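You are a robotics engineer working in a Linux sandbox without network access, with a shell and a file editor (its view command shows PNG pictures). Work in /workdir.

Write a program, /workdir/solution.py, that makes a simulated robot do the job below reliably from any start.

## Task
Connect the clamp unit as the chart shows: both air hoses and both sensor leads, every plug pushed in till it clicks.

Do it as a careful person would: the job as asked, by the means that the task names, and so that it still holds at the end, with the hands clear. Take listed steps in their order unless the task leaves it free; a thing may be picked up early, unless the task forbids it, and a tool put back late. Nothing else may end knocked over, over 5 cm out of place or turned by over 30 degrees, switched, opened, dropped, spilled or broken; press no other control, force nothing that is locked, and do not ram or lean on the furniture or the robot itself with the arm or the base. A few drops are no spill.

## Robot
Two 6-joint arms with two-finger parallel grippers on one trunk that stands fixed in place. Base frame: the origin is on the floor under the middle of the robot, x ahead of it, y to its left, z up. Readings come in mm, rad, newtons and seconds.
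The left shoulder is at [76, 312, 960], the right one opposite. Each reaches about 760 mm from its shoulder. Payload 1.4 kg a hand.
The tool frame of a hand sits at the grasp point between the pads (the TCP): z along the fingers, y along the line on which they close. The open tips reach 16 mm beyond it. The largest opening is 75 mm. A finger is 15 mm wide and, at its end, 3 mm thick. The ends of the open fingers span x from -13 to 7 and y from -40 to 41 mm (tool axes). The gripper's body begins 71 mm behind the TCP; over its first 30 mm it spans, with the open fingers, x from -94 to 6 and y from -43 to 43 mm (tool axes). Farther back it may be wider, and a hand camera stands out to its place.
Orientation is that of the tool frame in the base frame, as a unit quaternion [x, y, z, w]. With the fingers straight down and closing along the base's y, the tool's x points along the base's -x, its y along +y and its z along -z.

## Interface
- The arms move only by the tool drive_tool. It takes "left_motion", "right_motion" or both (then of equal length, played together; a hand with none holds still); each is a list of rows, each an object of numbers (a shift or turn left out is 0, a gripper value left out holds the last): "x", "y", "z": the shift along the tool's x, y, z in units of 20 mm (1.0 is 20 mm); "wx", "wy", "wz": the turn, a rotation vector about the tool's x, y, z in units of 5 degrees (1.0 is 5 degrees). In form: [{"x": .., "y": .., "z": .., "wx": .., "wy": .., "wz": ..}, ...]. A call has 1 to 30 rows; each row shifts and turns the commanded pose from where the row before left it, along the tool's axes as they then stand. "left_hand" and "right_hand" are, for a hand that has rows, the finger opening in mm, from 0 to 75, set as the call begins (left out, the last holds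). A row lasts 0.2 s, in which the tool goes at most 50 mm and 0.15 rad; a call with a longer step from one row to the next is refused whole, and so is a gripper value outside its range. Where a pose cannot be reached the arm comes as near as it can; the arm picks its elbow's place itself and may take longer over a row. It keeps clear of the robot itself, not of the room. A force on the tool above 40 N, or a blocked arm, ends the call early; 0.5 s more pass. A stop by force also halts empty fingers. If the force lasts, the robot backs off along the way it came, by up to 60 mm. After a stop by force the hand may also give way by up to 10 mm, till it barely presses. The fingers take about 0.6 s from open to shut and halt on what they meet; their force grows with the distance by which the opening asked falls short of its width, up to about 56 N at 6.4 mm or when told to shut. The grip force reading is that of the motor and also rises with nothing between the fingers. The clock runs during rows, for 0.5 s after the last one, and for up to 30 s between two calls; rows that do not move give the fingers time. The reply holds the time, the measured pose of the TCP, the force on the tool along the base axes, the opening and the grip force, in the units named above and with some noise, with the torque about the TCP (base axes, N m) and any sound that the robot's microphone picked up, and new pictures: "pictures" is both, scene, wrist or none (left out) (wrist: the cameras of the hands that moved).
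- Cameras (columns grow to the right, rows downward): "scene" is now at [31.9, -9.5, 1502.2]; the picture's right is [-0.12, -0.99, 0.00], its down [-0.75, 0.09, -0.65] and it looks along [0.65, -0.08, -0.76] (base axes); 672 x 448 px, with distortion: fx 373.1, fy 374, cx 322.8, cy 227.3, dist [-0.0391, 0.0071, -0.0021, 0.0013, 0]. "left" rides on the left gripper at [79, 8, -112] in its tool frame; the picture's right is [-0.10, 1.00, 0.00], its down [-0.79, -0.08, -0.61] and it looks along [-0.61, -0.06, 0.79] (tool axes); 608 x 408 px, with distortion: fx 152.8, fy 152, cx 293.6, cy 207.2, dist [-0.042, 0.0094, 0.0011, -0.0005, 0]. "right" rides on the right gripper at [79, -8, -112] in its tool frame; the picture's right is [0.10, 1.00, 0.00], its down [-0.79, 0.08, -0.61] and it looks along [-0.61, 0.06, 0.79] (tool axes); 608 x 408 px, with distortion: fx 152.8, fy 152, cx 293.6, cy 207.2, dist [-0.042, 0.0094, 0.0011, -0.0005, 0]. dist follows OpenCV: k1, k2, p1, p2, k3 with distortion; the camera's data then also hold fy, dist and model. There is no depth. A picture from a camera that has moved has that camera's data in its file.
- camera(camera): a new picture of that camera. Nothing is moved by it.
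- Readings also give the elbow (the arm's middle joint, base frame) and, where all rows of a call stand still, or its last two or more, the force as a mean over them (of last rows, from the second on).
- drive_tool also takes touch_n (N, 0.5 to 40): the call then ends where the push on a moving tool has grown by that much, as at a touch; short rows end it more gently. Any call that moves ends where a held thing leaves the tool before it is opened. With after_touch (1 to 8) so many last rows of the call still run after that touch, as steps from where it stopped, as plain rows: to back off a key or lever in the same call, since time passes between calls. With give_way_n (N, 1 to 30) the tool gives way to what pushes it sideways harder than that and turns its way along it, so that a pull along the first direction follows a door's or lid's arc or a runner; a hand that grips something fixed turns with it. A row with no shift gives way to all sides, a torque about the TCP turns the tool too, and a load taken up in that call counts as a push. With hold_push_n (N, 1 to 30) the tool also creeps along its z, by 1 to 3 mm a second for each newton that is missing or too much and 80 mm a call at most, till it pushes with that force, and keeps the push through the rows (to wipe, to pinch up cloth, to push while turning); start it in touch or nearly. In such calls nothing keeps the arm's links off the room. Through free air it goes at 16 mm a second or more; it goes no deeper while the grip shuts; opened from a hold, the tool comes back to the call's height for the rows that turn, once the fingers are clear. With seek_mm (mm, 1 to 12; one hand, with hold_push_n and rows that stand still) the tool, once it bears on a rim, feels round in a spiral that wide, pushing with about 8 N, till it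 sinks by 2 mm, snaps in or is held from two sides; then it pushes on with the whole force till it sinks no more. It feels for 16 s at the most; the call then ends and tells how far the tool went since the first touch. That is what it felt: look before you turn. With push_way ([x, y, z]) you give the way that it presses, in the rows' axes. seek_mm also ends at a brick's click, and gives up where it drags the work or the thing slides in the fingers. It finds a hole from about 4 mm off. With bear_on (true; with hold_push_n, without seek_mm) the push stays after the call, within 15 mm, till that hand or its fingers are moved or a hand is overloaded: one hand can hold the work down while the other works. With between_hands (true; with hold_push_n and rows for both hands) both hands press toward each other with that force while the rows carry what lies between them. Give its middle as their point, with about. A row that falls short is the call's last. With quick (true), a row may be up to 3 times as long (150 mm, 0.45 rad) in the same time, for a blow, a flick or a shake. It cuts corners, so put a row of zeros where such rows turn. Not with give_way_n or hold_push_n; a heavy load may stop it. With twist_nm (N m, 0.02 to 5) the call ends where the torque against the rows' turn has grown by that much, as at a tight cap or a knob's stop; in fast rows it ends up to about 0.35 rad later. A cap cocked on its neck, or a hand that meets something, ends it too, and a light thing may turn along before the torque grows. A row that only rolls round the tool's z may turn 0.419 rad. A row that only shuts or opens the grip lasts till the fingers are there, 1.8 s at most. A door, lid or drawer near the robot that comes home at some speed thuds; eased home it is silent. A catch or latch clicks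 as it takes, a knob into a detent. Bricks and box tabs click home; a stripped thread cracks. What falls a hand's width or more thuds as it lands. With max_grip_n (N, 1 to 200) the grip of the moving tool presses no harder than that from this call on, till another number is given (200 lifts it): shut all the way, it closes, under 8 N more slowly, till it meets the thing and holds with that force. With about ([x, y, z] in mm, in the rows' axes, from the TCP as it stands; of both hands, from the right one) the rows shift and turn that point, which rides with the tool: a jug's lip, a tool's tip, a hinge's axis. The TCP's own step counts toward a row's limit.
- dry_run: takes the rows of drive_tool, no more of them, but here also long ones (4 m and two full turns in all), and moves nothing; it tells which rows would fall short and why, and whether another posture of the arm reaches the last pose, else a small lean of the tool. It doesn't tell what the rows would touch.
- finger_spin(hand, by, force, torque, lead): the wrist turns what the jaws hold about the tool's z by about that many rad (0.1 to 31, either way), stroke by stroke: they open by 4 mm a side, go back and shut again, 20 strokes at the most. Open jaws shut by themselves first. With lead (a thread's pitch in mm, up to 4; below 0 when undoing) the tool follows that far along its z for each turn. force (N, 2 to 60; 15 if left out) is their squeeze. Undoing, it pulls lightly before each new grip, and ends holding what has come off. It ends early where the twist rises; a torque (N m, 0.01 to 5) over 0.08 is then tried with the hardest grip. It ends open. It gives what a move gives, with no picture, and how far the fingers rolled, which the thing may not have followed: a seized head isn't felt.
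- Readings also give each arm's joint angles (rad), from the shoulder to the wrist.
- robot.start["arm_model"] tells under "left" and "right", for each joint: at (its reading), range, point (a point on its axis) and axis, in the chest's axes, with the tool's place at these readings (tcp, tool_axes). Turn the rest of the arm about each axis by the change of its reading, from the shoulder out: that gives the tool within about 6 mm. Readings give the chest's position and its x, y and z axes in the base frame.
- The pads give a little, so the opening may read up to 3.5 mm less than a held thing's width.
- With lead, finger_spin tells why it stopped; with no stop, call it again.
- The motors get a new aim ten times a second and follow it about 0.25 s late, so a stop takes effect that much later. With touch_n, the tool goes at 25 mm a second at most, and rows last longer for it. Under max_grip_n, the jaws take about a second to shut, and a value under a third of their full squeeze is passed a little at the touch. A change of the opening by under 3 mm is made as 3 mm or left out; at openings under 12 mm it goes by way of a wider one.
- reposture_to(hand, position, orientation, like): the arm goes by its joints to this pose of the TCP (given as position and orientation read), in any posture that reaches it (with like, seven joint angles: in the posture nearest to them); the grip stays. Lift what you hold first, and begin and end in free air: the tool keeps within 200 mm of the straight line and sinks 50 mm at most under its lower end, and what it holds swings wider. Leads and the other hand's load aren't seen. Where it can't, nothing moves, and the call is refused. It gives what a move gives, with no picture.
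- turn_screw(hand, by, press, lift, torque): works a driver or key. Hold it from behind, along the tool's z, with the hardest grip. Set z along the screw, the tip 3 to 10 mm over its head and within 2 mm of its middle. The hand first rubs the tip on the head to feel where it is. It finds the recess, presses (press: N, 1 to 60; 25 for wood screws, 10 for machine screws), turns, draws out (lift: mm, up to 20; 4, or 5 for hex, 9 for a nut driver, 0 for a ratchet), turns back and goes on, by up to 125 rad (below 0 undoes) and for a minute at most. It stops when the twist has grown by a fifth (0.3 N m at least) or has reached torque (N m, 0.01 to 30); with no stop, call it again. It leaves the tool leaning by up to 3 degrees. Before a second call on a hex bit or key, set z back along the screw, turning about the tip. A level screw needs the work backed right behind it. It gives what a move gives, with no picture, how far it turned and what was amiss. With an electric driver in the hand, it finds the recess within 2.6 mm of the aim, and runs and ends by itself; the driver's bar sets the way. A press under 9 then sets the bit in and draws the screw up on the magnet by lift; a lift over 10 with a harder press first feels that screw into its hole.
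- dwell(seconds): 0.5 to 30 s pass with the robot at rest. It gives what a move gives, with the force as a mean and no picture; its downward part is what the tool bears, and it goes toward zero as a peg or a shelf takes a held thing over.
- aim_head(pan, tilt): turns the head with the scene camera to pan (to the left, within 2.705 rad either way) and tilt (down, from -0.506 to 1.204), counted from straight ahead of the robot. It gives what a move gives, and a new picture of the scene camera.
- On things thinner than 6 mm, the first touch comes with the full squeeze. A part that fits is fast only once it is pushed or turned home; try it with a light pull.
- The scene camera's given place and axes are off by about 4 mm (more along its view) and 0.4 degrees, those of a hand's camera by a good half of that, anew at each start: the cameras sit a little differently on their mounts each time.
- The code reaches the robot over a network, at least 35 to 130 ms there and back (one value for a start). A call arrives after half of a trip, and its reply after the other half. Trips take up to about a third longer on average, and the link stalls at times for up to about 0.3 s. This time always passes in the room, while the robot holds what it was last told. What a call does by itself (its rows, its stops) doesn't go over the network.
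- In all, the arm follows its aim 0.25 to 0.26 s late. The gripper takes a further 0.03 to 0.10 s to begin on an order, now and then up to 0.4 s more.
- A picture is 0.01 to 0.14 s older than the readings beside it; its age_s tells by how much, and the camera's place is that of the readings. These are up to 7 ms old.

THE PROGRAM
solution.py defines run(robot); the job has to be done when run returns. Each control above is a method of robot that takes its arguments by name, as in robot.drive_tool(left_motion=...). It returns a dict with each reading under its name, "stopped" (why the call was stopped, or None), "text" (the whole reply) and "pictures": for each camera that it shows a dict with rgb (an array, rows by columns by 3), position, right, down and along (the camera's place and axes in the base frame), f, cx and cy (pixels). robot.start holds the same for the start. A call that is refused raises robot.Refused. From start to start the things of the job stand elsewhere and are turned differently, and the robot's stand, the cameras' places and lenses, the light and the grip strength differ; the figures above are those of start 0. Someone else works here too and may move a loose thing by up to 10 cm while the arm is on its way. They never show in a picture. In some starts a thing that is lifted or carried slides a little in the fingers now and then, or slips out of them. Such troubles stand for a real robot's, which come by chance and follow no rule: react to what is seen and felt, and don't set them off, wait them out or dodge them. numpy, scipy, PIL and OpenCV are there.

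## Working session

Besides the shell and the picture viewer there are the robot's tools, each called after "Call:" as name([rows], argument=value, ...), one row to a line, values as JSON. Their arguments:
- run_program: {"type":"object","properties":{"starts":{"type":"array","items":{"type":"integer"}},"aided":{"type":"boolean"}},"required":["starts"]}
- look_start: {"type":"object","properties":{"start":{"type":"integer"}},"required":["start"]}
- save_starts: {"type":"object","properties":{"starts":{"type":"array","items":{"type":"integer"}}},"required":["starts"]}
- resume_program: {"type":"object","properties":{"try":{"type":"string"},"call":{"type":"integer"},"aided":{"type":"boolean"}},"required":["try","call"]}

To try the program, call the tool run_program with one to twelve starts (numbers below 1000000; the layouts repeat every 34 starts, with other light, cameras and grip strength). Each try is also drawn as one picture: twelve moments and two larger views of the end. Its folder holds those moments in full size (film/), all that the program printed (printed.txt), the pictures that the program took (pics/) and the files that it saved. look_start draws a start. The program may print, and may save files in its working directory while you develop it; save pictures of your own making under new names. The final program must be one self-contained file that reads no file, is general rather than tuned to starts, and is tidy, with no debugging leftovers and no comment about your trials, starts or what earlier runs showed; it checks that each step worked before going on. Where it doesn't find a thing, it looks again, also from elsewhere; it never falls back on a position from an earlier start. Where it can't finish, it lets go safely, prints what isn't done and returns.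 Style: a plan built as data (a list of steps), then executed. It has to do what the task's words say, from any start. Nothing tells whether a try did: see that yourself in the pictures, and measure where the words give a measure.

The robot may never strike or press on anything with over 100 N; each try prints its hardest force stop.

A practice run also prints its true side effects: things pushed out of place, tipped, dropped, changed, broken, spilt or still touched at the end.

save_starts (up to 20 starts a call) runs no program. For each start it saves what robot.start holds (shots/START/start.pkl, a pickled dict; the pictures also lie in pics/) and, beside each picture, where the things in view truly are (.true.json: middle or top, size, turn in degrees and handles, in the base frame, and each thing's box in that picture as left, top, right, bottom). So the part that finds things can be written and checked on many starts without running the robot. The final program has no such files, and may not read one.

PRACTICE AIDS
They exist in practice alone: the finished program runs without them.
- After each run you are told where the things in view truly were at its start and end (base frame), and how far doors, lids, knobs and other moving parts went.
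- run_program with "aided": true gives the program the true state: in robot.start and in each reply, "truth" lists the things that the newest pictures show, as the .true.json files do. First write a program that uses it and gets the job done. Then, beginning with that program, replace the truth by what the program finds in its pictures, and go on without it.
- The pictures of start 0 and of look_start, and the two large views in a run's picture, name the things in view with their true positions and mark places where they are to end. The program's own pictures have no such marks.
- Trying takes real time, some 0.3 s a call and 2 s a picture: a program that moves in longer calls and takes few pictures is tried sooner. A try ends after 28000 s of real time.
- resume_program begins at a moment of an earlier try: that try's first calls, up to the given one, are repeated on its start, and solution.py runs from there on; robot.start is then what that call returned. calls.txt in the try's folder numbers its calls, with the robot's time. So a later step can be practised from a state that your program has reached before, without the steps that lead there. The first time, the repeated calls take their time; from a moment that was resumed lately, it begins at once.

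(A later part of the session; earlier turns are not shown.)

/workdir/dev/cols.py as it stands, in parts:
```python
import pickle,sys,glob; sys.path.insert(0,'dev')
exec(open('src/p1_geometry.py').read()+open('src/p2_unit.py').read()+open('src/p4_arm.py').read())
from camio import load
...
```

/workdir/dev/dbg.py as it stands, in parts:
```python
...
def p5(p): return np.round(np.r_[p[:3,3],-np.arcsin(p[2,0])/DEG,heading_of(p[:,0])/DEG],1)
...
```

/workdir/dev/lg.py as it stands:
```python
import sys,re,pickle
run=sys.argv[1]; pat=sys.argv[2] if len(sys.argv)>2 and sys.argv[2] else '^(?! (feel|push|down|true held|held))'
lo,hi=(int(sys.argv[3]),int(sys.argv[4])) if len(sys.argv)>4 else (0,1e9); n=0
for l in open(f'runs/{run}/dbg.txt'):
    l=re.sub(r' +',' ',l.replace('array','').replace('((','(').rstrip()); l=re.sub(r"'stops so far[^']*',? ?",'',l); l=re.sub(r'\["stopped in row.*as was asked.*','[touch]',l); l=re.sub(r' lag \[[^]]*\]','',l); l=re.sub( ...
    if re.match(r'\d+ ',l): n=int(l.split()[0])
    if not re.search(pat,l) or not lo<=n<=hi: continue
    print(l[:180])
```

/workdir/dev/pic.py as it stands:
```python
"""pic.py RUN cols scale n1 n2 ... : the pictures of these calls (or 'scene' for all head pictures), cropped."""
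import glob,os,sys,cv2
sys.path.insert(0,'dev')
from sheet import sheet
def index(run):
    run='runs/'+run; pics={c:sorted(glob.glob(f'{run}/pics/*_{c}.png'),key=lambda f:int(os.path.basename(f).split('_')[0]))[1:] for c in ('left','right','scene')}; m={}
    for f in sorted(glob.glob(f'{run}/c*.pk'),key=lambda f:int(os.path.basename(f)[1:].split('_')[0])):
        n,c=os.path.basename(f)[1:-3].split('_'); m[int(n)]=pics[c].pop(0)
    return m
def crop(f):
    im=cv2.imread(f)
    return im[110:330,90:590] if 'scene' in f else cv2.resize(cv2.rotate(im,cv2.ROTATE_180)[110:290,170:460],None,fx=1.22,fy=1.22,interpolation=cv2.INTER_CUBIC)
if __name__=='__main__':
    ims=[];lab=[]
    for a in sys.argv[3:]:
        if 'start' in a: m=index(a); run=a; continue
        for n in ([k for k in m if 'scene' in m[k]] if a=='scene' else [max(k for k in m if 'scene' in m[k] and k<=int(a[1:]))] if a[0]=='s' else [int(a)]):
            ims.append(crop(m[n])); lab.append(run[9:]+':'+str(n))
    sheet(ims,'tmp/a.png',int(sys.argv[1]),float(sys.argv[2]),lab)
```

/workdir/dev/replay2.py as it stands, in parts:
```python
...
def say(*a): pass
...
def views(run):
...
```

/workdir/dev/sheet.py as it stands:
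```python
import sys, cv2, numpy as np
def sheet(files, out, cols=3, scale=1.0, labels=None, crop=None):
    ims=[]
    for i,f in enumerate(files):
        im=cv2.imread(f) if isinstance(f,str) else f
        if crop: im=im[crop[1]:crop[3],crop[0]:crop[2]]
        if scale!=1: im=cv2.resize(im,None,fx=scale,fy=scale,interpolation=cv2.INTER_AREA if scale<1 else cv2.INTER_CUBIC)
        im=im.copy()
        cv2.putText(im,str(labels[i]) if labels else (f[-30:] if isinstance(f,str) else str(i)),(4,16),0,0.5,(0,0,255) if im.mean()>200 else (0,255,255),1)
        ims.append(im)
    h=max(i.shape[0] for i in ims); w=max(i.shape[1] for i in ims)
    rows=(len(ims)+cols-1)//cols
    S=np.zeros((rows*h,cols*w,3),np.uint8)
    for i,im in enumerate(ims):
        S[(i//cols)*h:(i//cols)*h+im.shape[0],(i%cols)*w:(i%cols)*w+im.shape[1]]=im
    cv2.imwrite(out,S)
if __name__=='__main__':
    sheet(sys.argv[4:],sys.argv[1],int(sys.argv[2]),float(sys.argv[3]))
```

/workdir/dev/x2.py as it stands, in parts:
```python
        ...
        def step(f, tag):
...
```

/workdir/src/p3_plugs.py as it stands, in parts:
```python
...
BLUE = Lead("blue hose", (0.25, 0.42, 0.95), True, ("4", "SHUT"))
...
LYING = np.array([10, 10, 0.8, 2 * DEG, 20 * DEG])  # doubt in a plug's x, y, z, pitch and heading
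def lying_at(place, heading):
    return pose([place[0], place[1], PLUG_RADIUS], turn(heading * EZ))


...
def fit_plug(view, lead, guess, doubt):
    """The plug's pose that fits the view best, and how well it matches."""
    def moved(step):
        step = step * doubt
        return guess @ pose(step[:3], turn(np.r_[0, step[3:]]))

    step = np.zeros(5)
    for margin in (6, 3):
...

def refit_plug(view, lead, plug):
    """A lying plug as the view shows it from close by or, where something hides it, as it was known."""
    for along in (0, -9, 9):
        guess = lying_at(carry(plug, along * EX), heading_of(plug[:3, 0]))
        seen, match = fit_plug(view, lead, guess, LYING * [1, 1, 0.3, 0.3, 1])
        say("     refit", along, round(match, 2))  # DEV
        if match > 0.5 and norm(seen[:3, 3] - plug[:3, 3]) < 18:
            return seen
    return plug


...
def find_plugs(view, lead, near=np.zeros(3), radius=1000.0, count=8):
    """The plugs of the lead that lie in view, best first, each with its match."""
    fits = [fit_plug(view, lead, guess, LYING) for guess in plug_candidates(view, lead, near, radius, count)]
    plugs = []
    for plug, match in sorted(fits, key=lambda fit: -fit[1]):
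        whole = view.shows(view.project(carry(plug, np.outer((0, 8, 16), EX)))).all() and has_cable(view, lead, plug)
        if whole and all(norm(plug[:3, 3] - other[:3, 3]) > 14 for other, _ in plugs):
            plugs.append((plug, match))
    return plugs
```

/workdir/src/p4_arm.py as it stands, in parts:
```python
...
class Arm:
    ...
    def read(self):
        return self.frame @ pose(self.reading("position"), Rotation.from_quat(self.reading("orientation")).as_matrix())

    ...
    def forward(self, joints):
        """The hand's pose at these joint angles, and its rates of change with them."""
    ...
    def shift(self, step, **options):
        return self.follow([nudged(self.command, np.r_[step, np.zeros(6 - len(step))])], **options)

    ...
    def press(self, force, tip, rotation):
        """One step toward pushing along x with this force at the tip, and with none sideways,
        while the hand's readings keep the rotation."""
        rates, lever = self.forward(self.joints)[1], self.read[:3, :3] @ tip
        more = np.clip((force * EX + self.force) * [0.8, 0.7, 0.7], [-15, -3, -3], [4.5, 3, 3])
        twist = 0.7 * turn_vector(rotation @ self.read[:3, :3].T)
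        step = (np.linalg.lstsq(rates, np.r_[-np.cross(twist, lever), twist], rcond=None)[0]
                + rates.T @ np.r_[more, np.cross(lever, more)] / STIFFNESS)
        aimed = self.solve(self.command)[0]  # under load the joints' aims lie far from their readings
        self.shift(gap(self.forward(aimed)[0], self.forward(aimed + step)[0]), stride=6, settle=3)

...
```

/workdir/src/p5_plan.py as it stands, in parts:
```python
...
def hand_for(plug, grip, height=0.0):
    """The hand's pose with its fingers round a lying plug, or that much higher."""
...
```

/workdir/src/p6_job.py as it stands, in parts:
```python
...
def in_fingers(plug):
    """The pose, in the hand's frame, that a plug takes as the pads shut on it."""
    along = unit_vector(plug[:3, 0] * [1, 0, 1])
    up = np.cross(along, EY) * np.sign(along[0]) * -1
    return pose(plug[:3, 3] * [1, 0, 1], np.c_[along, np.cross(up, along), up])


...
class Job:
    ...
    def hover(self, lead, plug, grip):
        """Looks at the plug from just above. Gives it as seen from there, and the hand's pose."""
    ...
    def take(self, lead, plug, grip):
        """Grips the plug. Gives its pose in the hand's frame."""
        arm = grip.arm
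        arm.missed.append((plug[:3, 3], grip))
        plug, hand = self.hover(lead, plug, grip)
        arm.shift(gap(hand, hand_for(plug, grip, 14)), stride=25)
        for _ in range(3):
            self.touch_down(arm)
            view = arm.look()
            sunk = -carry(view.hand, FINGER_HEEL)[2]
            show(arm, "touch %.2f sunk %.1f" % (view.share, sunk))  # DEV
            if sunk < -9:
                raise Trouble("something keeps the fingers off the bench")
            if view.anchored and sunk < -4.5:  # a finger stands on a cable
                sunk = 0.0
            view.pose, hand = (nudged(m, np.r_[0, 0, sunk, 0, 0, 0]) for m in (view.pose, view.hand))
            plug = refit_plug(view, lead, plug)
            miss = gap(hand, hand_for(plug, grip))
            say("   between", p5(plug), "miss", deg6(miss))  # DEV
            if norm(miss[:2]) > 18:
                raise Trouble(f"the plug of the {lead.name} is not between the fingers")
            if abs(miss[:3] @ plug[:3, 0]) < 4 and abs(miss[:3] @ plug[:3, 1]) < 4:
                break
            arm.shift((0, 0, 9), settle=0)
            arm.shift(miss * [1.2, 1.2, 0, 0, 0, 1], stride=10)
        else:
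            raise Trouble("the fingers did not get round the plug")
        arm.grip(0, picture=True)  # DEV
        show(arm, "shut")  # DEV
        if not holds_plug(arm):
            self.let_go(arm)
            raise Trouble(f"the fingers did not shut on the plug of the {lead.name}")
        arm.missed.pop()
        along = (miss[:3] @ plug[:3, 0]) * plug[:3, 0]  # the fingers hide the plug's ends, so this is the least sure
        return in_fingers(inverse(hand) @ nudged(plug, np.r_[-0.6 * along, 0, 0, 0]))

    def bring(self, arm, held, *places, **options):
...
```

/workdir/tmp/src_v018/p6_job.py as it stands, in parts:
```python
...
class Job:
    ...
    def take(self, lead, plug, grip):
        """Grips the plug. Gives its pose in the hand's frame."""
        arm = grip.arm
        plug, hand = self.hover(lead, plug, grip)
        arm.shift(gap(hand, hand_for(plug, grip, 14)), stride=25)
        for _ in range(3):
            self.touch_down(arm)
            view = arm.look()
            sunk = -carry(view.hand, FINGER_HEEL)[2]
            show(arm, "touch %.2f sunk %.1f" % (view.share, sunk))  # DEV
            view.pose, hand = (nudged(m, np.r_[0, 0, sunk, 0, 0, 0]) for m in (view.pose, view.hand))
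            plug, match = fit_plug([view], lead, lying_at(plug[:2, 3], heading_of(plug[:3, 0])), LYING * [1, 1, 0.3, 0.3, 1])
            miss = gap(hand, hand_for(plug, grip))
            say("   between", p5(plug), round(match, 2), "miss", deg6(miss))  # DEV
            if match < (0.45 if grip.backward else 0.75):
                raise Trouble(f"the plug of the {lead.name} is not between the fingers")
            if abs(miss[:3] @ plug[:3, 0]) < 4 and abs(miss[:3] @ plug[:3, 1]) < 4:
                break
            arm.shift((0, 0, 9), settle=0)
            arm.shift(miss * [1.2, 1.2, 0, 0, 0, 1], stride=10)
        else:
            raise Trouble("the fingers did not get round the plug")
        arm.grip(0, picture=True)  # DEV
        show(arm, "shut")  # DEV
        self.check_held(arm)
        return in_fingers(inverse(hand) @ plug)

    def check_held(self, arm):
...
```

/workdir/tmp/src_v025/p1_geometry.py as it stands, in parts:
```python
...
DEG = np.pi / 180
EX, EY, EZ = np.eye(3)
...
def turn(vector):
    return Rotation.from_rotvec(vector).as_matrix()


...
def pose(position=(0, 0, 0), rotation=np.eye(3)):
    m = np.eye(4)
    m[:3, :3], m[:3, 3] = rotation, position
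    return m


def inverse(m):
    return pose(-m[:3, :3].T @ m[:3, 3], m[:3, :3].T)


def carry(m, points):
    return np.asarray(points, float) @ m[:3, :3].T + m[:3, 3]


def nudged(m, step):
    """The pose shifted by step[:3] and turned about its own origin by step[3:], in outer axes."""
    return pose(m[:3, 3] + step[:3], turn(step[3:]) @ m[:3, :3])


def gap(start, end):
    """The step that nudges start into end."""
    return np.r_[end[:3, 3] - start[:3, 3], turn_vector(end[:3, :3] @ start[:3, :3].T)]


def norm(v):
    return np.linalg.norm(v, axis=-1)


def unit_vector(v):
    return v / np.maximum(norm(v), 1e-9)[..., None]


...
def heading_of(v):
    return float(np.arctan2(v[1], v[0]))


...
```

```bash
cd /workdir; export OMP_NUM_THREADS=1 OPENBLAS_NUM_THREADS=1; cp -r src tmp/src_v028; python3 - <<'E'
import re
p='src/p3_plugs.py'; s=open(p).read()
s=s.replace('''        step = step * doubt
        return guess @ pose(step[:3], turn(np.r_[0, step[3:]]))
''','''        step = step * doubt
        lift = 20 * np.sin(max(0, step[3])) * EZ  # with its tail raised, it rests on its collar
        return guess @ pose(step[:3] + lift, turn(np.r_[0, step[3:]]))
''')
s=s.replace('''def refit_plug(view, lead, plug):
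    """A lying plug as the view shows it from close by or, where something hides it, as it was known."""
    for along in (0, -9, 9):
        guess = lying_at(carry(plug, along * EX), heading_of(plug[:3, 0]))
        seen, match = fit_plug(view, lead, guess, LYING * [1, 1, 0.3, 0.3, 1])
        say("     refit", along, round(match, 2))  # DEV
        if match > 0.5 and norm(seen[:3, 3] - plug[:3, 3]) < 18:
            return seen
    return plug
''','''def tilted(plug):
    """Whether the plug's tail is raised, as where its cable lies over another."""
    return plug[2, 0] < -np.sin(4 * DEG)


def fit_lying(view, lead, guess):
    plug, match = fit_plug(view, lead, guess, LYING)
    return fit_plug(view, lead, guess, LYING * [1, 1, 0.5, 5, 1]) if tilted(plug) else (plug, match)


def refit_plug(view, lead, plug):
    """A plug that was seen from above, corrected by a view from between the fingers, where that shows it."""
    for along in () if tilted(plug) else (0, -9, 9):
        guess = lying_at(carry(plug, along * EX), heading_of(plug[:3, 0]))
        seen, match = fit_plug(view, lead, guess, LYING * [1, 1, 0.3, 0.3, 1])
        say("     refit", along, round(match, 2))  # DEV
        if match > 0.5 and norm(seen[:3, 3] - plug[:3, 3]) < 18:
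            sight = unit_vector((seen - view.pose)[:3, 3] * [1, 1, 0])  # so low a view tells little of the distance
            return nudged(seen, np.r_[0.65 * sight * (sight @ (plug - seen)[:3, 3]), 0, 0, 0])
    return plug
''')
s=s.replace("fits = [fit_plug(view, lead, guess, LYING) for guess","fits = [fit_lying(view, lead, guess) for guess")
open(p,'w').write(s)
E
./mk.sh; cat > dev/t_tilt.py <<'E'
exec(open('dev/replay2.py').read())
run=sys.argv[1]; ns=[int(a) for a in sys.argv[2:]]
for n,c,v,a in views(run):
    if n in ns:
        kw={} if c=='scene' else dict(near=np.array([-55,228,7.]),radius=45,count=4)
        print(n,c,[(p5(p),round(float(m),2)) for p,m in find_plugs(v,BLUE,**kw)][:3])
    if n>=max(ns): break
E
python3 dev/t_tilt.py 028_start181 201 202 205 208 209 245 246 280; python3 dev/lg.py 028_start181 'truth|hover' 195 282 | cut -c1-100
```

```text
201 scene [(array([-54.6, 232. ,   7.6,   1. ,   1.1]), 0.95), (array([-46.5, 141.4,   7.3,   0.1,  -2.6]), 0.94), (array([-171. ,  221.6,    7.9,    2.3,   53.5]), 0.13)]
202 left [(array([-58.1, 230.3,  14.1,  19.9,   6.7]), 0.96), (array([ -87.6,  223.7,    1. ,   -5.2, -163.5]), 0.01)]
205 left [(array([-59.4, 230.5,  15.1,  23. ,   4.5]), 0.75), (array([-101.5,  221.6,   16.7,   31.8,   -4.1]), 0.17)]
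208 left [(array([-55.2, 229.5,   8.5,   3.4,   9.2]), 0.96), (array([-97.2, 224.4,  20.8,  43.4,  -0.5]), 0.19)]
209 left [(array([-57.5, 229.8,  12.9,  16.4,   6.8]), 0.96), (array([ -94. ,  231.2,    1.8,   -3.6, -167.5]), 0.01)]
245 left [(array([-55.4, 223.3,   8.3,   3.3,  -1.8]), 0.96), (array([-96.3, 224.9,  20.8,  43.2,  -4.3]), 0.2), (array([-96.4, 226.8,   6.1,   1.1, 169.7]), 0.02)]
246 left [(array([-57.5, 223.7,  13.8,  19.4,  -2.7]), 0.96), (array([-99.8, 224.7,  19.2,  39.1,  -5.5]), 0.19)]
280 left [(array([-58.2, 225.2,  13.5,  18.4,   1.1]), 0.96), (array([-100.1,  223.4,   19.7,   41. ,   -2.6]), 0.19), (array([ -93.4,  220.3,    1.7,   -2.1, -166.1]), 0.01)]
202 hover 0.66 at [-64.67 229.03 82.58] F [0.2, 0.4, 1.5] w 34.5 0.1
 truth [([-48., 141., 7.]), 88.0, 90), ([-59., 230., 11.]), 97.0, 75)]
205 hover 0.72 at [-64.6 232.07 80.75] F [-0.1, 0.4, 1.5] w 34.5 0.0
 truth [([-48., 141., 7.]), 88.0, 90), ([-59., 230., 11.]), 97.0, 75)]
209 hover 0.59 at [-61.61 226.56 82.54] F [-0.1, 0.5, 0.7] w 34.5 0.1
 truth [([-54., 155., 7.]), 87.0, 90), ([-59., 223., 11.]), 87.0, 74)]
246 hover 0.69 at [-70.38 221.1 80.08] F [0.8, -0.5, 1.1] w 34.5 0.1
 truth [([-53., 152., 7.]), 89.0, 90), ([-60., 224., 11.]), 91.0, 74)]
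280 hover 0.69 at [-66.99 224.43 84.84] F [-0.4, 0.5, 1.5] w 34.7 0.1
```

```bash
cd /workdir; export OMP_NUM_THREADS=1 OPENBLAS_NUM_THREADS=1; python3 - <<'E'
p='src/p3_plugs.py'; s=open(p).read()
s=s.replace("LYING * [1, 1, 0.5, 5, 1]","LYING * [1, 1, 0.5, 3, 1]")
open(p,'w').write(s)
p='src/p6_job.py'; s=open(p).read()
s=s.replace('''        plug, hand = self.hover(lead, plug, grip)
        arm.shift(gap(hand, hand_for(plug, grip, 14)), stride=25)''','''        from_above, hand = self.hover(lead, plug, grip)
        arm.shift(gap(hand, hand_for(from_above, grip, 14)), stride=25)''')
s=s.replace("plug = refit_plug(view, lead, plug)","plug = refit_plug(view, lead, from_above)")
s=s.replace('''        along = (miss[:3] @ plug[:3, 0]) * plug[:3, 0]  # the fingers hide the plug's ends, so this is the least sure
        return in_fingers(inverse(hand) @ nudged(plug, np.r_[-0.6 * along, 0, 0, 0]))
''','''        return in_fingers(inverse(hand) @ plug)
''')
open(p,'w').write(s)
p='src/p4_arm.py'; s=open(p).read()
s=s.replace('''        """One step toward pushing along x with this force at the tip, and with none sideways,
        while the hand's readings keep the rotation."""
        rates, lever = self.forward(self.joints)[1], self.read[:3, :3] @ tip
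        more = np.clip((force * EX + self.force) * [0.8, 0.7, 0.7], [-15, -3, -3], [4.5, 3, 3])
''','''        """One step toward pushing along x with this force at the tip, while the hand's readings keep the rotation.

        A hard push also bears down a little, along the fingers, which spares the weak wrist.
        """
        rates, lever = self.forward(self.joints)[1], self.read[:3, :3] @ tip
        wanted = force * EX - 0.65 * max(0, force - 9) * EZ
        more = np.clip((wanted + self.force) * [0.8, 0.7, 0.7], [-15, -3, -4], [4.5, 3, 6])
''')
open(p,'w').write(s)
E
./mk.sh; python3 dev/t_tilt.py 028_start181 202 205 209 246 280 | cut -c1-80; python3 dev/lg.py 028_start176 '^(?! (feel|push|down|refit))' 28 215 | cut -c1-150 | head -60
```

```text
202 left [(array([-57.9, 230.3,  13.7,  19. ,   6.7]), 0.96), (array([ -87.6,  2
205 left [(array([-58.6, 230.4,  14.2,  20.4,   5.4]), 0.77), (array([-101.3,  2
209 left [(array([-57.3, 229.9,  12.6,  15.6,   6.5]), 0.96), (array([ -94. ,  2
246 left [(array([-57.3, 223.7,  13.4,  18.1,  -2.6]), 0.96), (array([-99.4, 224
280 left [(array([-58. , 225.2,  13.2,  17.5,   1.1]), 0.96), (array([-99.8, 223
28 front 0.78 tip [-10.84 1.32 1.69] at [-52.46 61.11 60.07] F [-3.1, 2.2, 0.8] w 12.8 51.1
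 true held [4. 1. -1.] 89.0 91
 eased [-4.72 0.15 -2.32] [0.58 -1.7 1.79] False
51 front 0.79 tip [-11.5 -0.53 4.39] at [-53.18 59.35 62.98] F [-0.1, -0.1, 0.7] w 12.5 51.0
 true held [4. 2. -0.] 107.0 97
TROUBLE 76 the left arm: stopped in row 7 (left hand): the arm was blocked; the commanded pose is now the measured one
resync [-7.7 -3.6 -6.5 0.7 -1.3 2.3]
 found black hose [([-139.2, 389.8, 7.2, -0.7, 88.8]), 0.92), ([-33.1, 48.3, 7.2, -0.4, -52.6]), 0.91)]
 truth [([-144., 399., 7.]), 0.0, 90), ([-35., 46., 7.]), 36.0, 90)]
plan black hose OPEN left F [-33.1 48.3 7.2 -0.4 -52.6] 42.0 0.0 [32.39 7.03 2.62 32.62]
86 hover 0.65 at [-51.89 56.84 90.13] F [0.0, -0.2, 1.3] w 34.6 0.0
 found black hose [([-33.7, 48.4, 6.4, 1.9, -53.]), 0.96)]
89 touch 0.74 sunk -0.6 at [-41.39 54.55 16.03] F [-0.2, -0.3, 3.1] w 34.6 0.0 [touch]
 between [-38.9 56.8 7.1 0.5 -55.8] miss [-3.6 11.4 -0.1 0.2 -0.1 -2.5]
93 touch 0.77 sunk -0.7 at [-46.03 68.93 16.03] F [-0.7, 0.4, 4.3] w 34.6 0.0 [touch]
 between [-38.1 57. 7.1 0.2 -56.7] miss [2.6 -2. -0.2 0.2 -0.5 -1.5]
94 shut at [-45.94 68.83 15.93] F [0.4, 0.4, 1.7] w 12.5 50.6
 held [-3.22 0. 14.32] [-0.74 -0. 0.67]
98 front 0.73 tip [-11.69 0.95 2.94] at [-54.17 61.41 60.58] F [-1.7, 1.3, 0.2] w 12.5 51.0
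 true held [8. 2. -2.] 93.0 91
 eased [-9.12 0.24 -3.63] [-2.55 1.09 -0.77] False
121 front 0.68 tip [-13.25 -0.57 0.48] at [-56.15 60.02 58.64] F [-2.6, 2.1, 0.2] w 12.5 51.1
 true held [7. 2. 1.] 108.0 98
 eased [-14.08 4.79 -6.] [-1.7 2.18 0.33] False
144 front 0.68 tip [-12.02 -1.04 1.] at [-55.15 59.25 58.66] F [-1.1, -0.6, 0.3] w 12.5 51.2
 true held [7. 2. 1.] 112.0 100
 eased [-7.96 1.02 -5.69] [-0.14 -2.71 3.08] False
167 front 0.73 tip [-12.13 1.52 3.84] at [-54.92 61.7 61.93] F [-2.7, 2.3, 0.4] w 12.5 51.1
 true held [7. 2. 1.] 113.0 100
 eased [-11.12 0.58 0.22] [1.21 -1.76 -0.47] False
TROUBLE 193 the plug did not click into socket OPEN
resync [-7.2 3. -5.3 -0.4 0.3 0.2]
 found black hose
 truth [([-94., -13., -733.]), 72.0, 90), ([-406., 109., -579.]), -98.0, 122)]
196 inspect 0.74 at [-160.24 39.97 157.3] F [0.5, -0.8, -0.4] w 74.6 0.1
 found black hose
197 inspect 0.69 at [-125.93 148.78 138.91] F [2.7, -2.2, -0.8] w 74.6 0.1
 found black hose
198 inspect 0.69 at [-123.44 297.08 139.95] F [2.3, -0.2, -0.7] w 74.6 0.0
 found black hose
199 inspect 0.70 at [-124.04 447.8 139.27] F [0.2, 0.0, 0.9] w 74.6 0.1
 found black hose
201 inspect 0.84 at [-122.81 -145.73 141.47] F [0.2, 0.0, 1.0] w 74.9 0.0
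 found black hose
202 inspect 0.85 at [-113.98 -298.8 139.7] F [-2.6, 0.4, -0.1] w 74.9 0.0
 found black hose
203 inspect 0.86 at [-114.24 -447.21 140.86] F [-1.8, 2.3, -0.2] w 74.9 0.1
 found black hose
resync [6.9 0.1 -1.8 -0.6 -0.4 -0.1]
205 inspect 0.56 at [30.68 441.75 139.5] F [-3.9, 0.5, 0.0] w 74.6 0.2
 found black hose
207 inspect 0.83 at [-40.36 -411.5 153.76] F [-0.8, 0.1, -1.1] w 74.9 0.1
 found black hose
TROUBLE 207 no loose plug of the black hose is in view
 found yellow lead [([-106.7, -424.8, 7.2, -0.2, -90.6]), 0.94), ([-104.9, -53., 7.2, 0.5, 87.7]), 0.92)]
 truth [([-112., -47., 7.]), 1.0, 90), ([-114., -426., 7.]), 0.0, 90)]
plan yellow lead SWITCH right F [-104.9 -53. 7.2 0.5 87.7] 28.0 0.0 [30. 7. 0. 30.]
210 hover 0.68 at [-111.49 -58.52 85.89] F [-0.3, 0.4, 0.4] w 34.9 0.0
 found yellow lead [([-106.3, -54.8, 7.5, -0.6, 89.9]), 0.97)]
214 touch 0.61 sunk -0.7 at [-107.45 -60.7 17.31] F [-1.8, -1.2, 1.5] w 34.9 0.1 [touch]
```

```bash
cd /workdir; ls runs/028_start176/film | head -20; python3 dev/pic.py 4 1.25 028_start176 s85 98 121 144 167 s195 51 27
```

```text
00_0s.png
01_40s.png
02_75s.png
03_123s.png
04_192s.png
05_299s.png
06_378s.png
07_503s.png
08_577s.png
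09_673s.png
10_778s.png
11_828s.png
```

View /workdir/tmp/a.png

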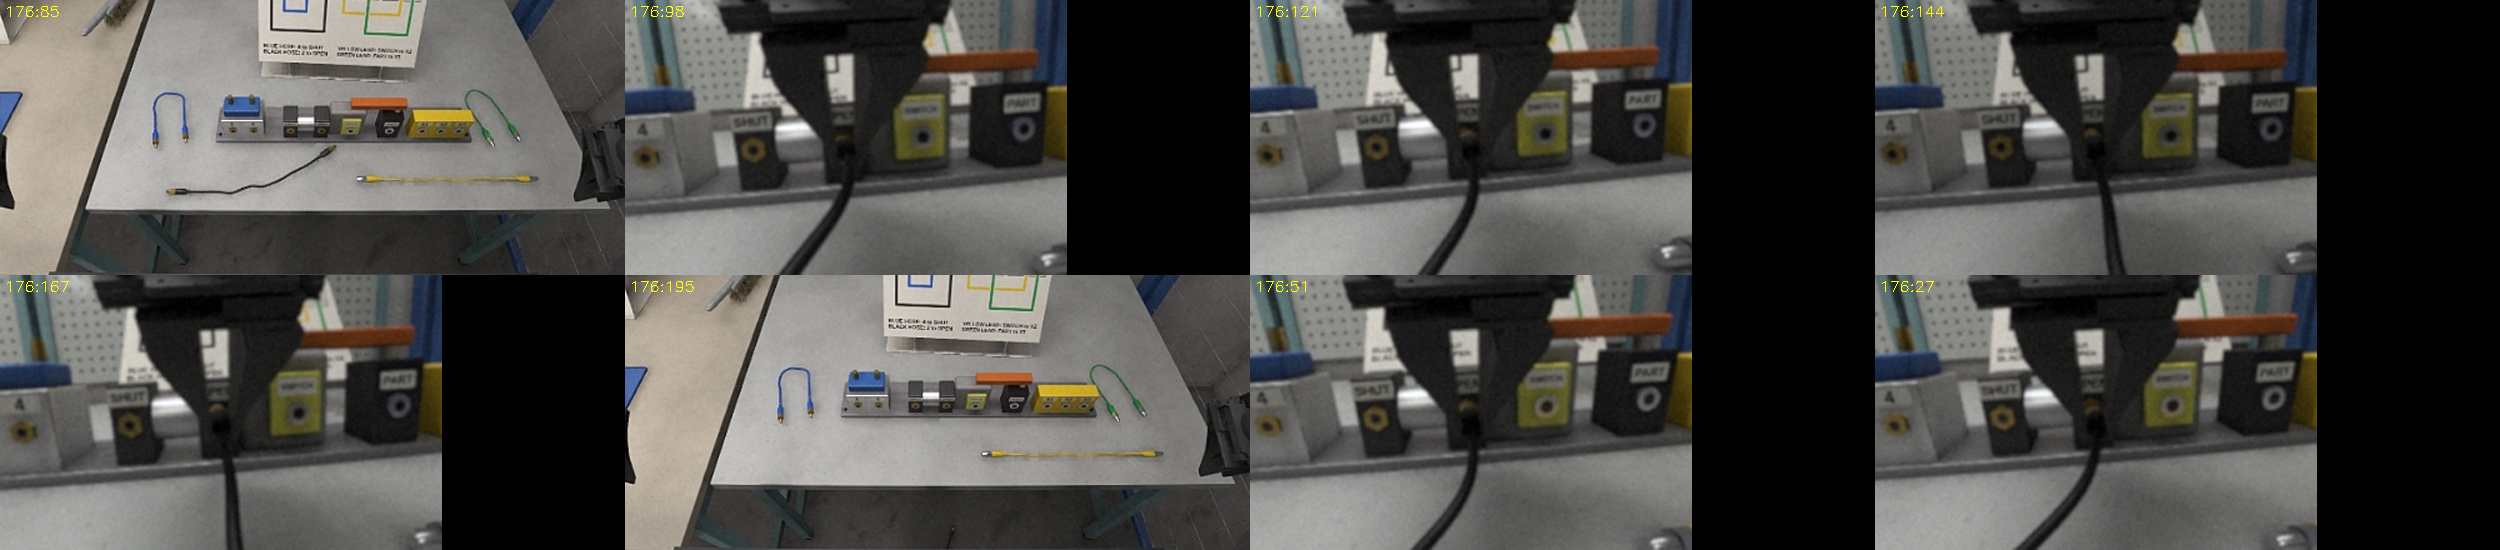

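Call:
run_program(starts=[176,181,188,152,184,189,190,191,192,193,194,210], aided=true)

```text
start 176: the program ran to its end; ended at 570 s after 303 calls; force stops 0; side effects: none; picture: runs/029_start176/film.png
truly, at the start (base frame, mm): blue air hose middle [624.0, 335.0, 744.0]; blue hose plug middle [521.0, 350.0, 747.0], turned -77.0 degrees; blue hose plug middle [538.0, 276.0, 747.0], turned -77.0 degrees; black air hose middle [464.0, 138.0, 744.0]; black hose plug middle [456.0, 327.0, 747.0], turned 3.0 degrees; black hose plug middle [473.0, -52.0, 747.0], turned 3.0 degrees; yellow sensor lead middle [406.0, -369.0, 744.0]; yellow sensor plug middle [407.0, -180.0, 747.0], turned 0.0 degrees; yellow sensor plug middle [406.0, -559.0, 747.0], turned 0.0 degrees; green sensor lead middle [629.0, -519.0, 744.0]; green sensor plug middle [527.0, -502.0, 747.0], turned -78.0 degrees; green sensor plug middle [542.0, -576.0, 747.0], turned -78.0 degrees
truly, at the end (base frame, mm): blue air hose middle [404.0, 52.0, 780.0]; blue hose plug middle [499.0, 5.0, 790.0], turned 90.0 degrees; blue hose plug middle [499.0, 95.0, 790.0], turned 89.0 degrees; black air hose middle [410.0, 37.0, 781.0]; black hose plug middle [499.0, 144.0, 790.0], turned -89.0 degrees; black hose plug middle [499.0, -70.0, 790.0], turned 90.0 degrees; yellow sensor lead middle [412.0, -249.0, 778.0]; yellow sensor plug middle [499.0, -140.0, 790.0], turned -89.0 degrees; yellow sensor plug middle [499.0, -360.0, 790.0], turned -89.0 degrees; green sensor lead middle [411.0, -320.0, 780.0]; green sensor plug middle [499.0, -405.0, 790.0], turned 90.0 degrees; green sensor plug middle [499.0, -235.0, 790.0], turned 90.0 degrees
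All eight plugs clicked and are in their sockets.

start 181: the program ran to its end; ended at 575 s after 319 calls; force stops 0; side effects: none; picture: runs/029_start181/film.png
truly, at the start (base frame, mm): blue air hose middle [610.0, 503.0, 744.0]; blue hose plug middle [512.0, 536.0, 747.0], turned -87.0 degrees; blue hose plug middle [516.0, 460.0, 747.0], turned -87.0 degrees; black air hose middle [399.0, 291.0, 744.0]; black hose plug middle [381.0, 480.0, 747.0], turned 5.0 degrees; black hose plug middle [416.0, 103.0, 747.0], turned 5.0 degrees; yellow sensor lead middle [326.0, -68.0, 744.0]; yellow sensor plug middle [333.0, 121.0, 747.0], turned -2.0 degrees; yellow sensor plug middle [319.0, -257.0, 747.0], turned -2.0 degrees; green sensor lead middle [663.0, -331.0, 744.0]; green sensor plug middle [559.0, -325.0, 747.0], turned -72.0 degrees; green sensor plug middle [583.0, -397.0, 747.0], turned -72.0 degrees
truly, at the end (base frame, mm): blue air hose middle [354.0, 251.0, 781.0]; blue hose plug middle [450.0, 205.0, 790.0], turned 90.0 degrees; blue hose plug middle [450.0, 295.0, 790.0], turned 90.0 degrees; black air hose middle [360.0, 237.0, 782.0]; black hose plug middle [450.0, 344.0, 790.0], turned -89.0 degrees; black hose plug middle [450.0, 130.0, 790.0], turned 90.0 degrees; yellow sensor lead middle [363.0, -50.0, 777.0]; yellow sensor plug middle [449.0, 60.0, 790.0], turned -88.0 degrees; yellow sensor plug middle [449.0, -160.0, 790.0], turned 90.0 degrees; green sensor lead middle [361.0, -120.0, 779.0]; green sensor plug middle [449.0, -205.0, 790.0], turned 90.0 degrees; green sensor plug middle [449.0, -35.0, 790.0], turned 90.0 degrees
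All eight plugs clicked and are in their sockets.

start 188: the program ran to its end; ended at 544 s after 297 calls; force stops 0; side effects: none; picture: runs/029_start188/film.png
truly, at the start (base frame, mm): blue air hose middle [552.0, 404.0, 744.0]; blue hose plug middle [472.0, 465.0, 747.0], turned -104.0 degrees; blue hose plug middle [445.0, 394.0, 747.0], turned -105.0 degrees; black air hose middle [405.0, 324.0, 744.0]; black hose plug middle [386.0, 512.0, 747.0], turned 6.0 degrees; black hose plug middle [424.0, 135.0, 747.0], turned 6.0 degrees; yellow sensor lead middle [333.0, -188.0, 744.0]; yellow sensor plug middle [327.0, 1.0, 747.0], turned 2.0 degrees; yellow sensor plug middle [340.0, -377.0, 747.0], turned 2.0 degrees; green sensor lead middle [588.0, -406.0, 744.0]; green sensor plug middle [490.0, -373.0, 747.0], turned -87.0 degrees; green sensor plug middle [494.0, -449.0, 747.0], turned -87.0 degrees; connection chart middle [731.0, -116.0, 903.0], turned -89.0 degrees
truly, at the end (base frame, mm): blue air hose middle [354.0, 201.0, 780.0]; blue hose plug middle [450.0, 155.0, 790.0], turned 90.0 degrees; blue hose plug middle [449.0, 245.0, 790.0], turned 89.0 degrees; black air hose middle [361.0, 188.0, 781.0]; black hose plug middle [450.0, 295.0, 790.0], turned -89.0 degrees; black hose plug middle [449.0, 80.0, 790.0], turned 90.0 degrees; yellow sensor lead middle [363.0, -99.0, 776.0]; yellow sensor plug middle [449.0, 10.0, 790.0], turned -89.0 degrees; yellow sensor plug middle [449.0, -210.0, 790.0], turned -89.0 degrees; green sensor lead middle [362.0, -170.0, 778.0]; green sensor plug middle [449.0, -255.0, 790.0], turned 90.0 degrees; green sensor plug middle [449.0, -85.0, 790.0], turned 90.0 degrees
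All eight plugs clicked and are in their sockets.

start 152: the program ran to its end; ended at 532 s after 296 calls; force stops 0; side effects: none; picture: runs/029_start152/film.png
truly, at the start (base frame, mm): blue air hose middle [532.0, 237.0, 744.0]; blue hose plug middle [455.0, 299.0, 747.0], turned -113.0 degrees; blue hose plug middle [425.0, 230.0, 747.0], turned -113.0 degrees; black air hose middle [354.0, 47.0, 744.0]; black hose plug middle [314.0, 232.0, 747.0], turned 12.0 degrees; black hose plug middle [394.0, -138.0, 747.0], turned 12.0 degrees; yellow sensor lead middle [323.0, -283.0, 744.0]; yellow sensor plug middle [332.0, -94.0, 747.0], turned -3.0 degrees; yellow sensor plug middle [314.0, -472.0, 747.0], turned -3.0 degrees; green sensor lead middle [483.0, -576.0, 744.0]; green sensor plug middle [409.0, -504.0, 747.0], turned -113.0 degrees; green sensor plug middle [379.0, -574.0, 747.0], turned -113.0 degrees
truly, at the end (base frame, mm): blue air hose middle [355.0, 42.0, 780.0]; blue hose plug middle [449.0, 5.0, 790.0], turned 89.0 degrees; blue hose plug middle [450.0, 95.0, 790.0], turned 90.0 degrees; black air hose middle [361.0, 38.0, 780.0]; black hose plug middle [450.0, 145.0, 790.0], turned -89.0 degrees; black hose plug middle [449.0, -70.0, 790.0], turned 91.0 degrees; yellow sensor lead middle [363.0, -250.0, 776.0]; yellow sensor plug middle [449.0, -140.0, 790.0], turned -89.0 degrees; yellow sensor plug middle [449.0, -360.0, 790.0], turned 89.0 degrees; green sensor lead middle [361.0, -320.0, 780.0]; green sensor plug middle [449.0, -405.0, 790.0], turned 90.0 degrees; green sensor plug middle [449.0, -235.0, 790.0], turned 90.0 degrees
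All eight plugs clicked and are in their sockets.

start 184: the program ran to its end; ended at 553 s after 306 calls; force stops 0; side effects: none; picture: runs/029_start184/film.png
truly, at the start (base frame, mm): blue air hose middle [610.0, 406.0, 744.0]; blue hose plug middle [546.0, 482.0, 747.0], turned -115.0 degrees; blue hose plug middle [504.0, 421.0, 747.0], turned -118.0 degrees; black air hose middle [423.0, 180.0, 744.0]; black hose plug middle [404.0, 369.0, 747.0], turned 6.0 degrees; black hose plug middle [442.0, -8.0, 747.0], turned 6.0 degrees; yellow sensor lead middle [377.0, -125.0, 744.0]; yellow sensor plug middle [378.0, 64.0, 747.0], turned 0.0 degrees; yellow sensor plug middle [376.0, -315.0, 747.0], turned 0.0 degrees; green sensor lead middle [580.0, -343.0, 744.0]; green sensor plug middle [473.0, -332.0, 747.0], turned -68.0 degrees; green sensor plug middle [501.0, -403.0, 747.0], turned -69.0 degrees
truly, at the end (base frame, mm): blue air hose middle [404.0, 201.0, 780.0]; blue hose plug middle [500.0, 155.0, 790.0], turned 90.0 degrees; blue hose plug middle [500.0, 245.0, 790.0], turned 90.0 degrees; black air hose middle [410.0, 187.0, 782.0]; black hose plug middle [500.0, 294.0, 790.0], turned -89.0 degrees; black hose plug middle [499.0, 80.0, 790.0], turned 90.0 degrees; yellow sensor lead middle [413.0, -100.0, 778.0]; yellow sensor plug middle [499.0, 10.0, 790.0], turned -89.0 degrees; yellow sensor plug middle [499.0, -210.0, 790.0], turned 90.0 degrees; green sensor lead middle [412.0, -165.0, 780.0]; green sensor plug middle [499.0, -255.0, 790.0], turned 90.0 degrees; green sensor plug middle [499.0, -85.0, 790.0], turned 90.0 degrees
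All eight plugs clicked and are in their sockets.

start 189: the program ran to its end; ended at 561 s after 307 calls; force stops 0; side effects: none; picture: runs/029_start189/film.png
truly, at the start (base frame, mm): blue air hose middle [596.0, 353.0, 744.0]; blue hose plug middle [505.0, 402.0, 747.0], turned -97.0 degrees; blue hose plug middle [496.0, 326.0, 747.0], turned -97.0 degrees; black air hose middle [422.0, 164.0, 744.0]; black hose plug middle [428.0, 354.0, 747.0], turned -2.0 degrees; black hose plug middle [415.0, -25.0, 747.0], turned -2.0 degrees; yellow sensor lead middle [392.0, -331.0, 744.0]; yellow sensor plug middle [401.0, -142.0, 747.0], turned -3.0 degrees; yellow sensor plug middle [382.0, -520.0, 747.0], turned -3.0 degrees; green sensor lead middle [539.0, -463.0, 744.0]; green sensor plug middle [438.0, -436.0, 747.0], turned -84.0 degrees; green sensor plug middle [446.0, -511.0, 747.0], turned -84.0 degrees
truly, at the end (base frame, mm): blue air hose middle [354.0, 102.0, 781.0]; blue hose plug middle [449.0, 55.0, 790.0], turned 89.0 degrees; blue hose plug middle [449.0, 145.0, 790.0], turned 90.0 degrees; black air hose middle [360.0, 87.0, 782.0]; black hose plug middle [449.0, 194.0, 790.0], turned -89.0 degrees; black hose plug middle [449.0, -20.0, 790.0], turned 90.0 degrees; yellow sensor lead middle [363.0, -199.0, 778.0]; yellow sensor plug middle [449.0, -90.0, 790.0], turned -90.0 degrees; yellow sensor plug middle [449.0, -310.0, 790.0], turned -90.0 degrees; green sensor lead middle [361.0, -270.0, 780.0]; green sensor plug middle [449.0, -355.0, 790.0], turned 90.0 degrees; green sensor plug middle [449.0, -185.0, 790.0], turned 90.0 degrees
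All eight plugs clicked and are in their sockets.

start 190: the program ran to its end; ended at 558 s after 311 calls; force stops 0; side effects: none; picture: runs/029_start190/film.png
truly, at the start (base frame, mm): blue air hose middle [544.0, 356.0, 744.0]; blue hose plug middle [441.0, 350.0, 747.0], turned -65.0 degrees; blue hose plug middle [472.0, 281.0, 747.0], turned -65.0 degrees; black air hose middle [357.0, 128.0, 744.0]; black hose plug middle [341.0, 317.0, 747.0], turned 5.0 degrees; black hose plug middle [373.0, -61.0, 747.0], turned 5.0 degrees; yellow sensor lead middle [369.0, -251.0, 744.0]; yellow sensor plug middle [418.0, -68.0, 747.0], turned -15.0 degrees; yellow sensor plug middle [319.0, -434.0, 747.0], turned -15.0 degrees; green sensor lead middle [614.0, -573.0, 744.0]; green sensor plug middle [547.0, -494.0, 747.0], turned -118.0 degrees; green sensor plug middle [511.0, -561.0, 747.0], turned -118.0 degrees
truly, at the end (base frame, mm): blue air hose middle [354.0, 101.0, 781.0]; blue hose plug middle [450.0, 55.0, 790.0], turned 90.0 degrees; blue hose plug middle [449.0, 145.0, 790.0], turned 90.0 degrees; black air hose middle [360.0, 87.0, 782.0]; black hose plug middle [449.0, 194.0, 790.0], turned -88.0 degrees; black hose plug middle [449.0, -20.0, 790.0], turned 90.0 degrees; yellow sensor lead middle [363.0, -200.0, 778.0]; yellow sensor plug middle [449.0, -90.0, 790.0], turned -89.0 degrees; yellow sensor plug middle [449.0, -310.0, 790.0], turned 89.0 degrees; green sensor lead middle [361.0, -270.0, 779.0]; green sensor plug middle [449.0, -355.0, 790.0], turned 90.0 degrees; green sensor plug middle [449.0, -185.0, 790.0], turned 90.0 degrees
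All eight plugs clicked and are in their sockets.

start 191: the program ran to its end; ended at 554 s after 310 calls; force stops 0; side effects: none; picture: runs/029_start191/film.png
truly, at the start (base frame, mm): blue air hose middle [538.0, 346.0, 744.0]; blue hose plug middle [448.0, 397.0, 747.0], turned -98.0 degrees; blue hose plug middle [437.0, 322.0, 747.0], turned -98.0 degrees; black air hose middle [336.0, 152.0, 744.0]; black hose plug middle [312.0, 340.0, 747.0], turned 7.0 degrees; black hose plug middle [360.0, -36.0, 747.0], turned 7.0 degrees; yellow sensor lead middle [336.0, -348.0, 744.0]; yellow sensor plug middle [345.0, -159.0, 747.0], turned -3.0 degrees; yellow sensor plug middle [327.0, -538.0, 747.0], turned -3.0 degrees; green sensor lead middle [539.0, -483.0, 744.0]; green sensor plug middle [450.0, -428.0, 747.0], turned -101.0 degrees; green sensor plug middle [436.0, -503.0, 747.0], turned -101.0 degrees
truly, at the end (base frame, mm): blue air hose middle [354.0, 101.0, 781.0]; blue hose plug middle [449.0, 55.0, 790.0], turned 90.0 degrees; blue hose plug middle [450.0, 145.0, 790.0], turned 90.0 degrees; black air hose middle [360.0, 87.0, 782.0]; black hose plug middle [450.0, 195.0, 790.0], turned -89.0 degrees; black hose plug middle [449.0, -20.0, 790.0], turned 90.0 degrees; yellow sensor lead middle [363.0, -199.0, 777.0]; yellow sensor plug middle [449.0, -90.0, 790.0], turned -88.0 degrees; yellow sensor plug middle [449.0, -310.0, 790.0], turned -91.0 degrees; green sensor lead middle [362.0, -270.0, 778.0]; green sensor plug middle [449.0, -355.0, 790.0], turned 90.0 degrees; green sensor plug middle [449.0, -185.0, 790.0], turned 90.0 degrees
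All eight plugs clicked and are in their sockets.

start 192: the program ran to its end; ended at 766 s after 434 calls; force stops 0; side effects: none; picture: runs/029_start192/film.png
truly, at the start (base frame, mm): blue air hose middle [536.0, 321.0, 744.0]; blue hose plug middle [448.0, 375.0, 747.0], turned -100.0 degrees; blue hose plug middle [434.0, 301.0, 747.0], turned -100.0 degrees; black air hose middle [326.0, 111.0, 744.0]; black hose plug middle [330.0, 300.0, 747.0], turned -1.0 degrees; black hose plug middle [322.0, -79.0, 747.0], turned -1.0 degrees; yellow sensor lead middle [370.0, -228.0, 744.0]; yellow sensor plug middle [418.0, -44.0, 747.0], turned -15.0 degrees; yellow sensor plug middle [322.0, -411.0, 747.0], turned -15.0 degrees; green sensor lead middle [525.0, -467.0, 744.0]; green sensor plug middle [424.0, -495.0, 747.0], turned -54.0 degrees; green sensor plug middle [469.0, -556.0, 747.0], turned -54.0 degrees; connection chart middle [707.0, -142.0, 903.0], turned -84.0 degrees
truly, at the end (base frame, mm): blue air hose middle [354.0, 101.0, 781.0]; blue hose plug middle [449.0, 55.0, 790.0], turned 89.0 degrees; blue hose plug middle [450.0, 145.0, 790.0], turned 90.0 degrees; black air hose middle [359.0, 89.0, 782.0]; black hose plug middle [450.0, 195.0, 790.0], turned -89.0 degrees; black hose plug middle [448.0, -19.0, 790.0], turned 90.0 degrees; yellow sensor lead middle [362.0, -200.0, 778.0]; yellow sensor plug middle [449.0, -90.0, 790.0], turned -90.0 degrees; yellow sensor plug middle [449.0, -310.0, 790.0], turned -91.0 degrees; green sensor lead middle [362.0, -269.0, 778.0]; green sensor plug middle [449.0, -355.0, 790.0], turned 89.0 degrees; green sensor plug middle [449.0, -185.0, 790.0], turned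 90.0 degrees
In the step connect: the plug did not click into socket SWITCH
All eight plugs clicked and are in their sockets.

start 193: the program ran to its end; ended at 565 s after 321 calls; force stops 0; side effects: none; picture: runs/029_start193/film.png
truly, at the start (base frame, mm): blue air hose middle [525.0, 321.0, 744.0]; blue hose plug middle [427.0, 354.0, 747.0], turned -87.0 degrees; blue hose plug middle [431.0, 278.0, 747.0], turned -87.0 degrees; black air hose middle [367.0, 143.0, 744.0]; black hose plug middle [319.0, 326.0, 747.0], turned 15.0 degrees; black hose plug middle [415.0, -41.0, 747.0], turned 15.0 degrees; yellow sensor lead middle [399.0, -391.0, 744.0]; yellow sensor plug middle [421.0, -203.0, 747.0], turned -7.0 degrees; yellow sensor plug middle [377.0, -579.0, 747.0], turned -7.0 degrees; green sensor lead middle [551.0, -572.0, 744.0]; green sensor plug middle [459.0, -525.0, 747.0], turned -96.0 degrees; green sensor plug middle [451.0, -600.0, 747.0], turned -96.0 degrees; connection chart middle [690.0, -251.0, 903.0], turned -90.0 degrees
truly, at the end (base frame, mm): blue air hose middle [354.0, 52.0, 781.0]; blue hose plug middle [449.0, 5.0, 790.0], turned 90.0 degrees; blue hose plug middle [449.0, 95.0, 790.0], turned 89.0 degrees; black air hose middle [360.0, 37.0, 782.0]; black hose plug middle [449.0, 144.0, 790.0], turned -88.0 degrees; black hose plug middle [449.0, -70.0, 790.0], turned 90.0 degrees; yellow sensor lead middle [363.0, -249.0, 776.0]; yellow sensor plug middle [449.0, -140.0, 790.0], turned -90.0 degrees; yellow sensor plug middle [449.0, -360.0, 790.0], turned -92.0 degrees; green sensor lead middle [361.0, -320.0, 779.0]; green sensor plug middle [449.0, -405.0, 790.0], turned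 89.0 degrees; green sensor plug middle [449.0, -235.0, 790.0], turned 90.0 degrees
All eight plugs clicked and are in their sockets.

start 194: the program ran to its end; ended at 574 s after 311 calls; force stops 0; side effects: none; picture: runs/029_start194/film.png
truly, at the start (base frame, mm): blue air hose middle [683.0, 378.0, 744.0]; blue hose plug middle [581.0, 396.0, 747.0], turned -79.0 degrees; blue hose plug middle [596.0, 321.0, 747.0], turned -79.0 degrees; black air hose middle [462.0, 95.0, 744.0]; black hose plug middle [458.0, 284.0, 747.0], turned 1.0 degrees; black hose plug middle [466.0, -95.0, 747.0], turned 1.0 degrees; yellow sensor lead middle [365.0, -221.0, 744.0]; yellow sensor plug middle [359.0, -31.0, 747.0], turned 2.0 degrees; yellow sensor plug middle [370.0, -410.0, 747.0], turned 2.0 degrees; green sensor lead middle [612.0, -504.0, 744.0]; green sensor plug middle [532.0, -439.0, 747.0], turned -107.0 degrees; green sensor plug middle [509.0, -511.0, 747.0], turned -108.0 degrees
truly, at the end (base frame, mm): blue air hose middle [404.0, 101.0, 780.0]; blue hose plug middle [499.0, 55.0, 790.0], turned 90.0 degrees; blue hose plug middle [499.0, 145.0, 790.0], turned 90.0 degrees; black air hose middle [410.0, 87.0, 782.0]; black hose plug middle [500.0, 195.0, 790.0], turned -89.0 degrees; black hose plug middle [499.0, -20.0, 790.0], turned 90.0 degrees; yellow sensor lead middle [413.0, -200.0, 778.0]; yellow sensor plug middle [499.0, -90.0, 790.0], turned -90.0 degrees; yellow sensor plug middle [499.0, -310.0, 790.0], turned 91.0 degrees; green sensor lead middle [411.0, -269.0, 779.0]; green sensor plug middle [499.0, -355.0, 790.0], turned 90.0 degrees; green sensor plug middle [499.0, -185.0, 790.0], turned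 90.0 degrees
All eight plugs clicked and are in their sockets.

start 210: the program ran to its end; ended at 566 s after 312 calls; force stops 0; side effects: none; picture: runs/029_start210/film.png
truly, at the start (base frame, mm): blue air hose middle [624.0, 335.0, 744.0]; blue hose plug middle [521.0, 350.0, 747.0], turned -77.0 degrees; blue hose plug middle [538.0, 276.0, 747.0], turned -77.0 degrees; black air hose middle [464.0, 138.0, 744.0]; black hose plug middle [456.0, 327.0, 747.0], turned 3.0 degrees; black hose plug middle [473.0, -52.0, 747.0], turned 3.0 degrees; yellow sensor lead middle [406.0, -369.0, 744.0]; yellow sensor plug middle [407.0, -180.0, 747.0], turned 0.0 degrees; yellow sensor plug middle [406.0, -559.0, 747.0], turned 0.0 degrees; green sensor lead middle [629.0, -519.0, 744.0]; green sensor plug middle [527.0, -502.0, 747.0], turned -78.0 degrees; green sensor plug middle [542.0, -576.0, 747.0], turned -78.0 degrees
truly, at the end (base frame, mm): blue air hose middle [404.0, 51.0, 780.0]; blue hose plug middle [499.0, 5.0, 789.0], turned 90.0 degrees; blue hose plug middle [499.0, 95.0, 790.0], turned 90.0 degrees; black air hose middle [410.0, 37.0, 782.0]; black hose plug middle [499.0, 144.0, 790.0], turned -89.0 degrees; black hose plug middle [499.0, -70.0, 790.0], turned 90.0 degrees; yellow sensor lead middle [413.0, -249.0, 778.0]; yellow sensor plug middle [499.0, -140.0, 790.0], turned -89.0 degrees; yellow sensor plug middle [499.0, -360.0, 790.0], turned -90.0 degrees; green sensor lead middle [411.0, -320.0, 780.0]; green sensor plug middle [499.0, -405.0, 790.0], turned 90.0 degrees; green sensor plug middle [499.0, -235.0, 790.0], turned 90.0 degrees
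All eight plugs clicked and are in their sockets.
```

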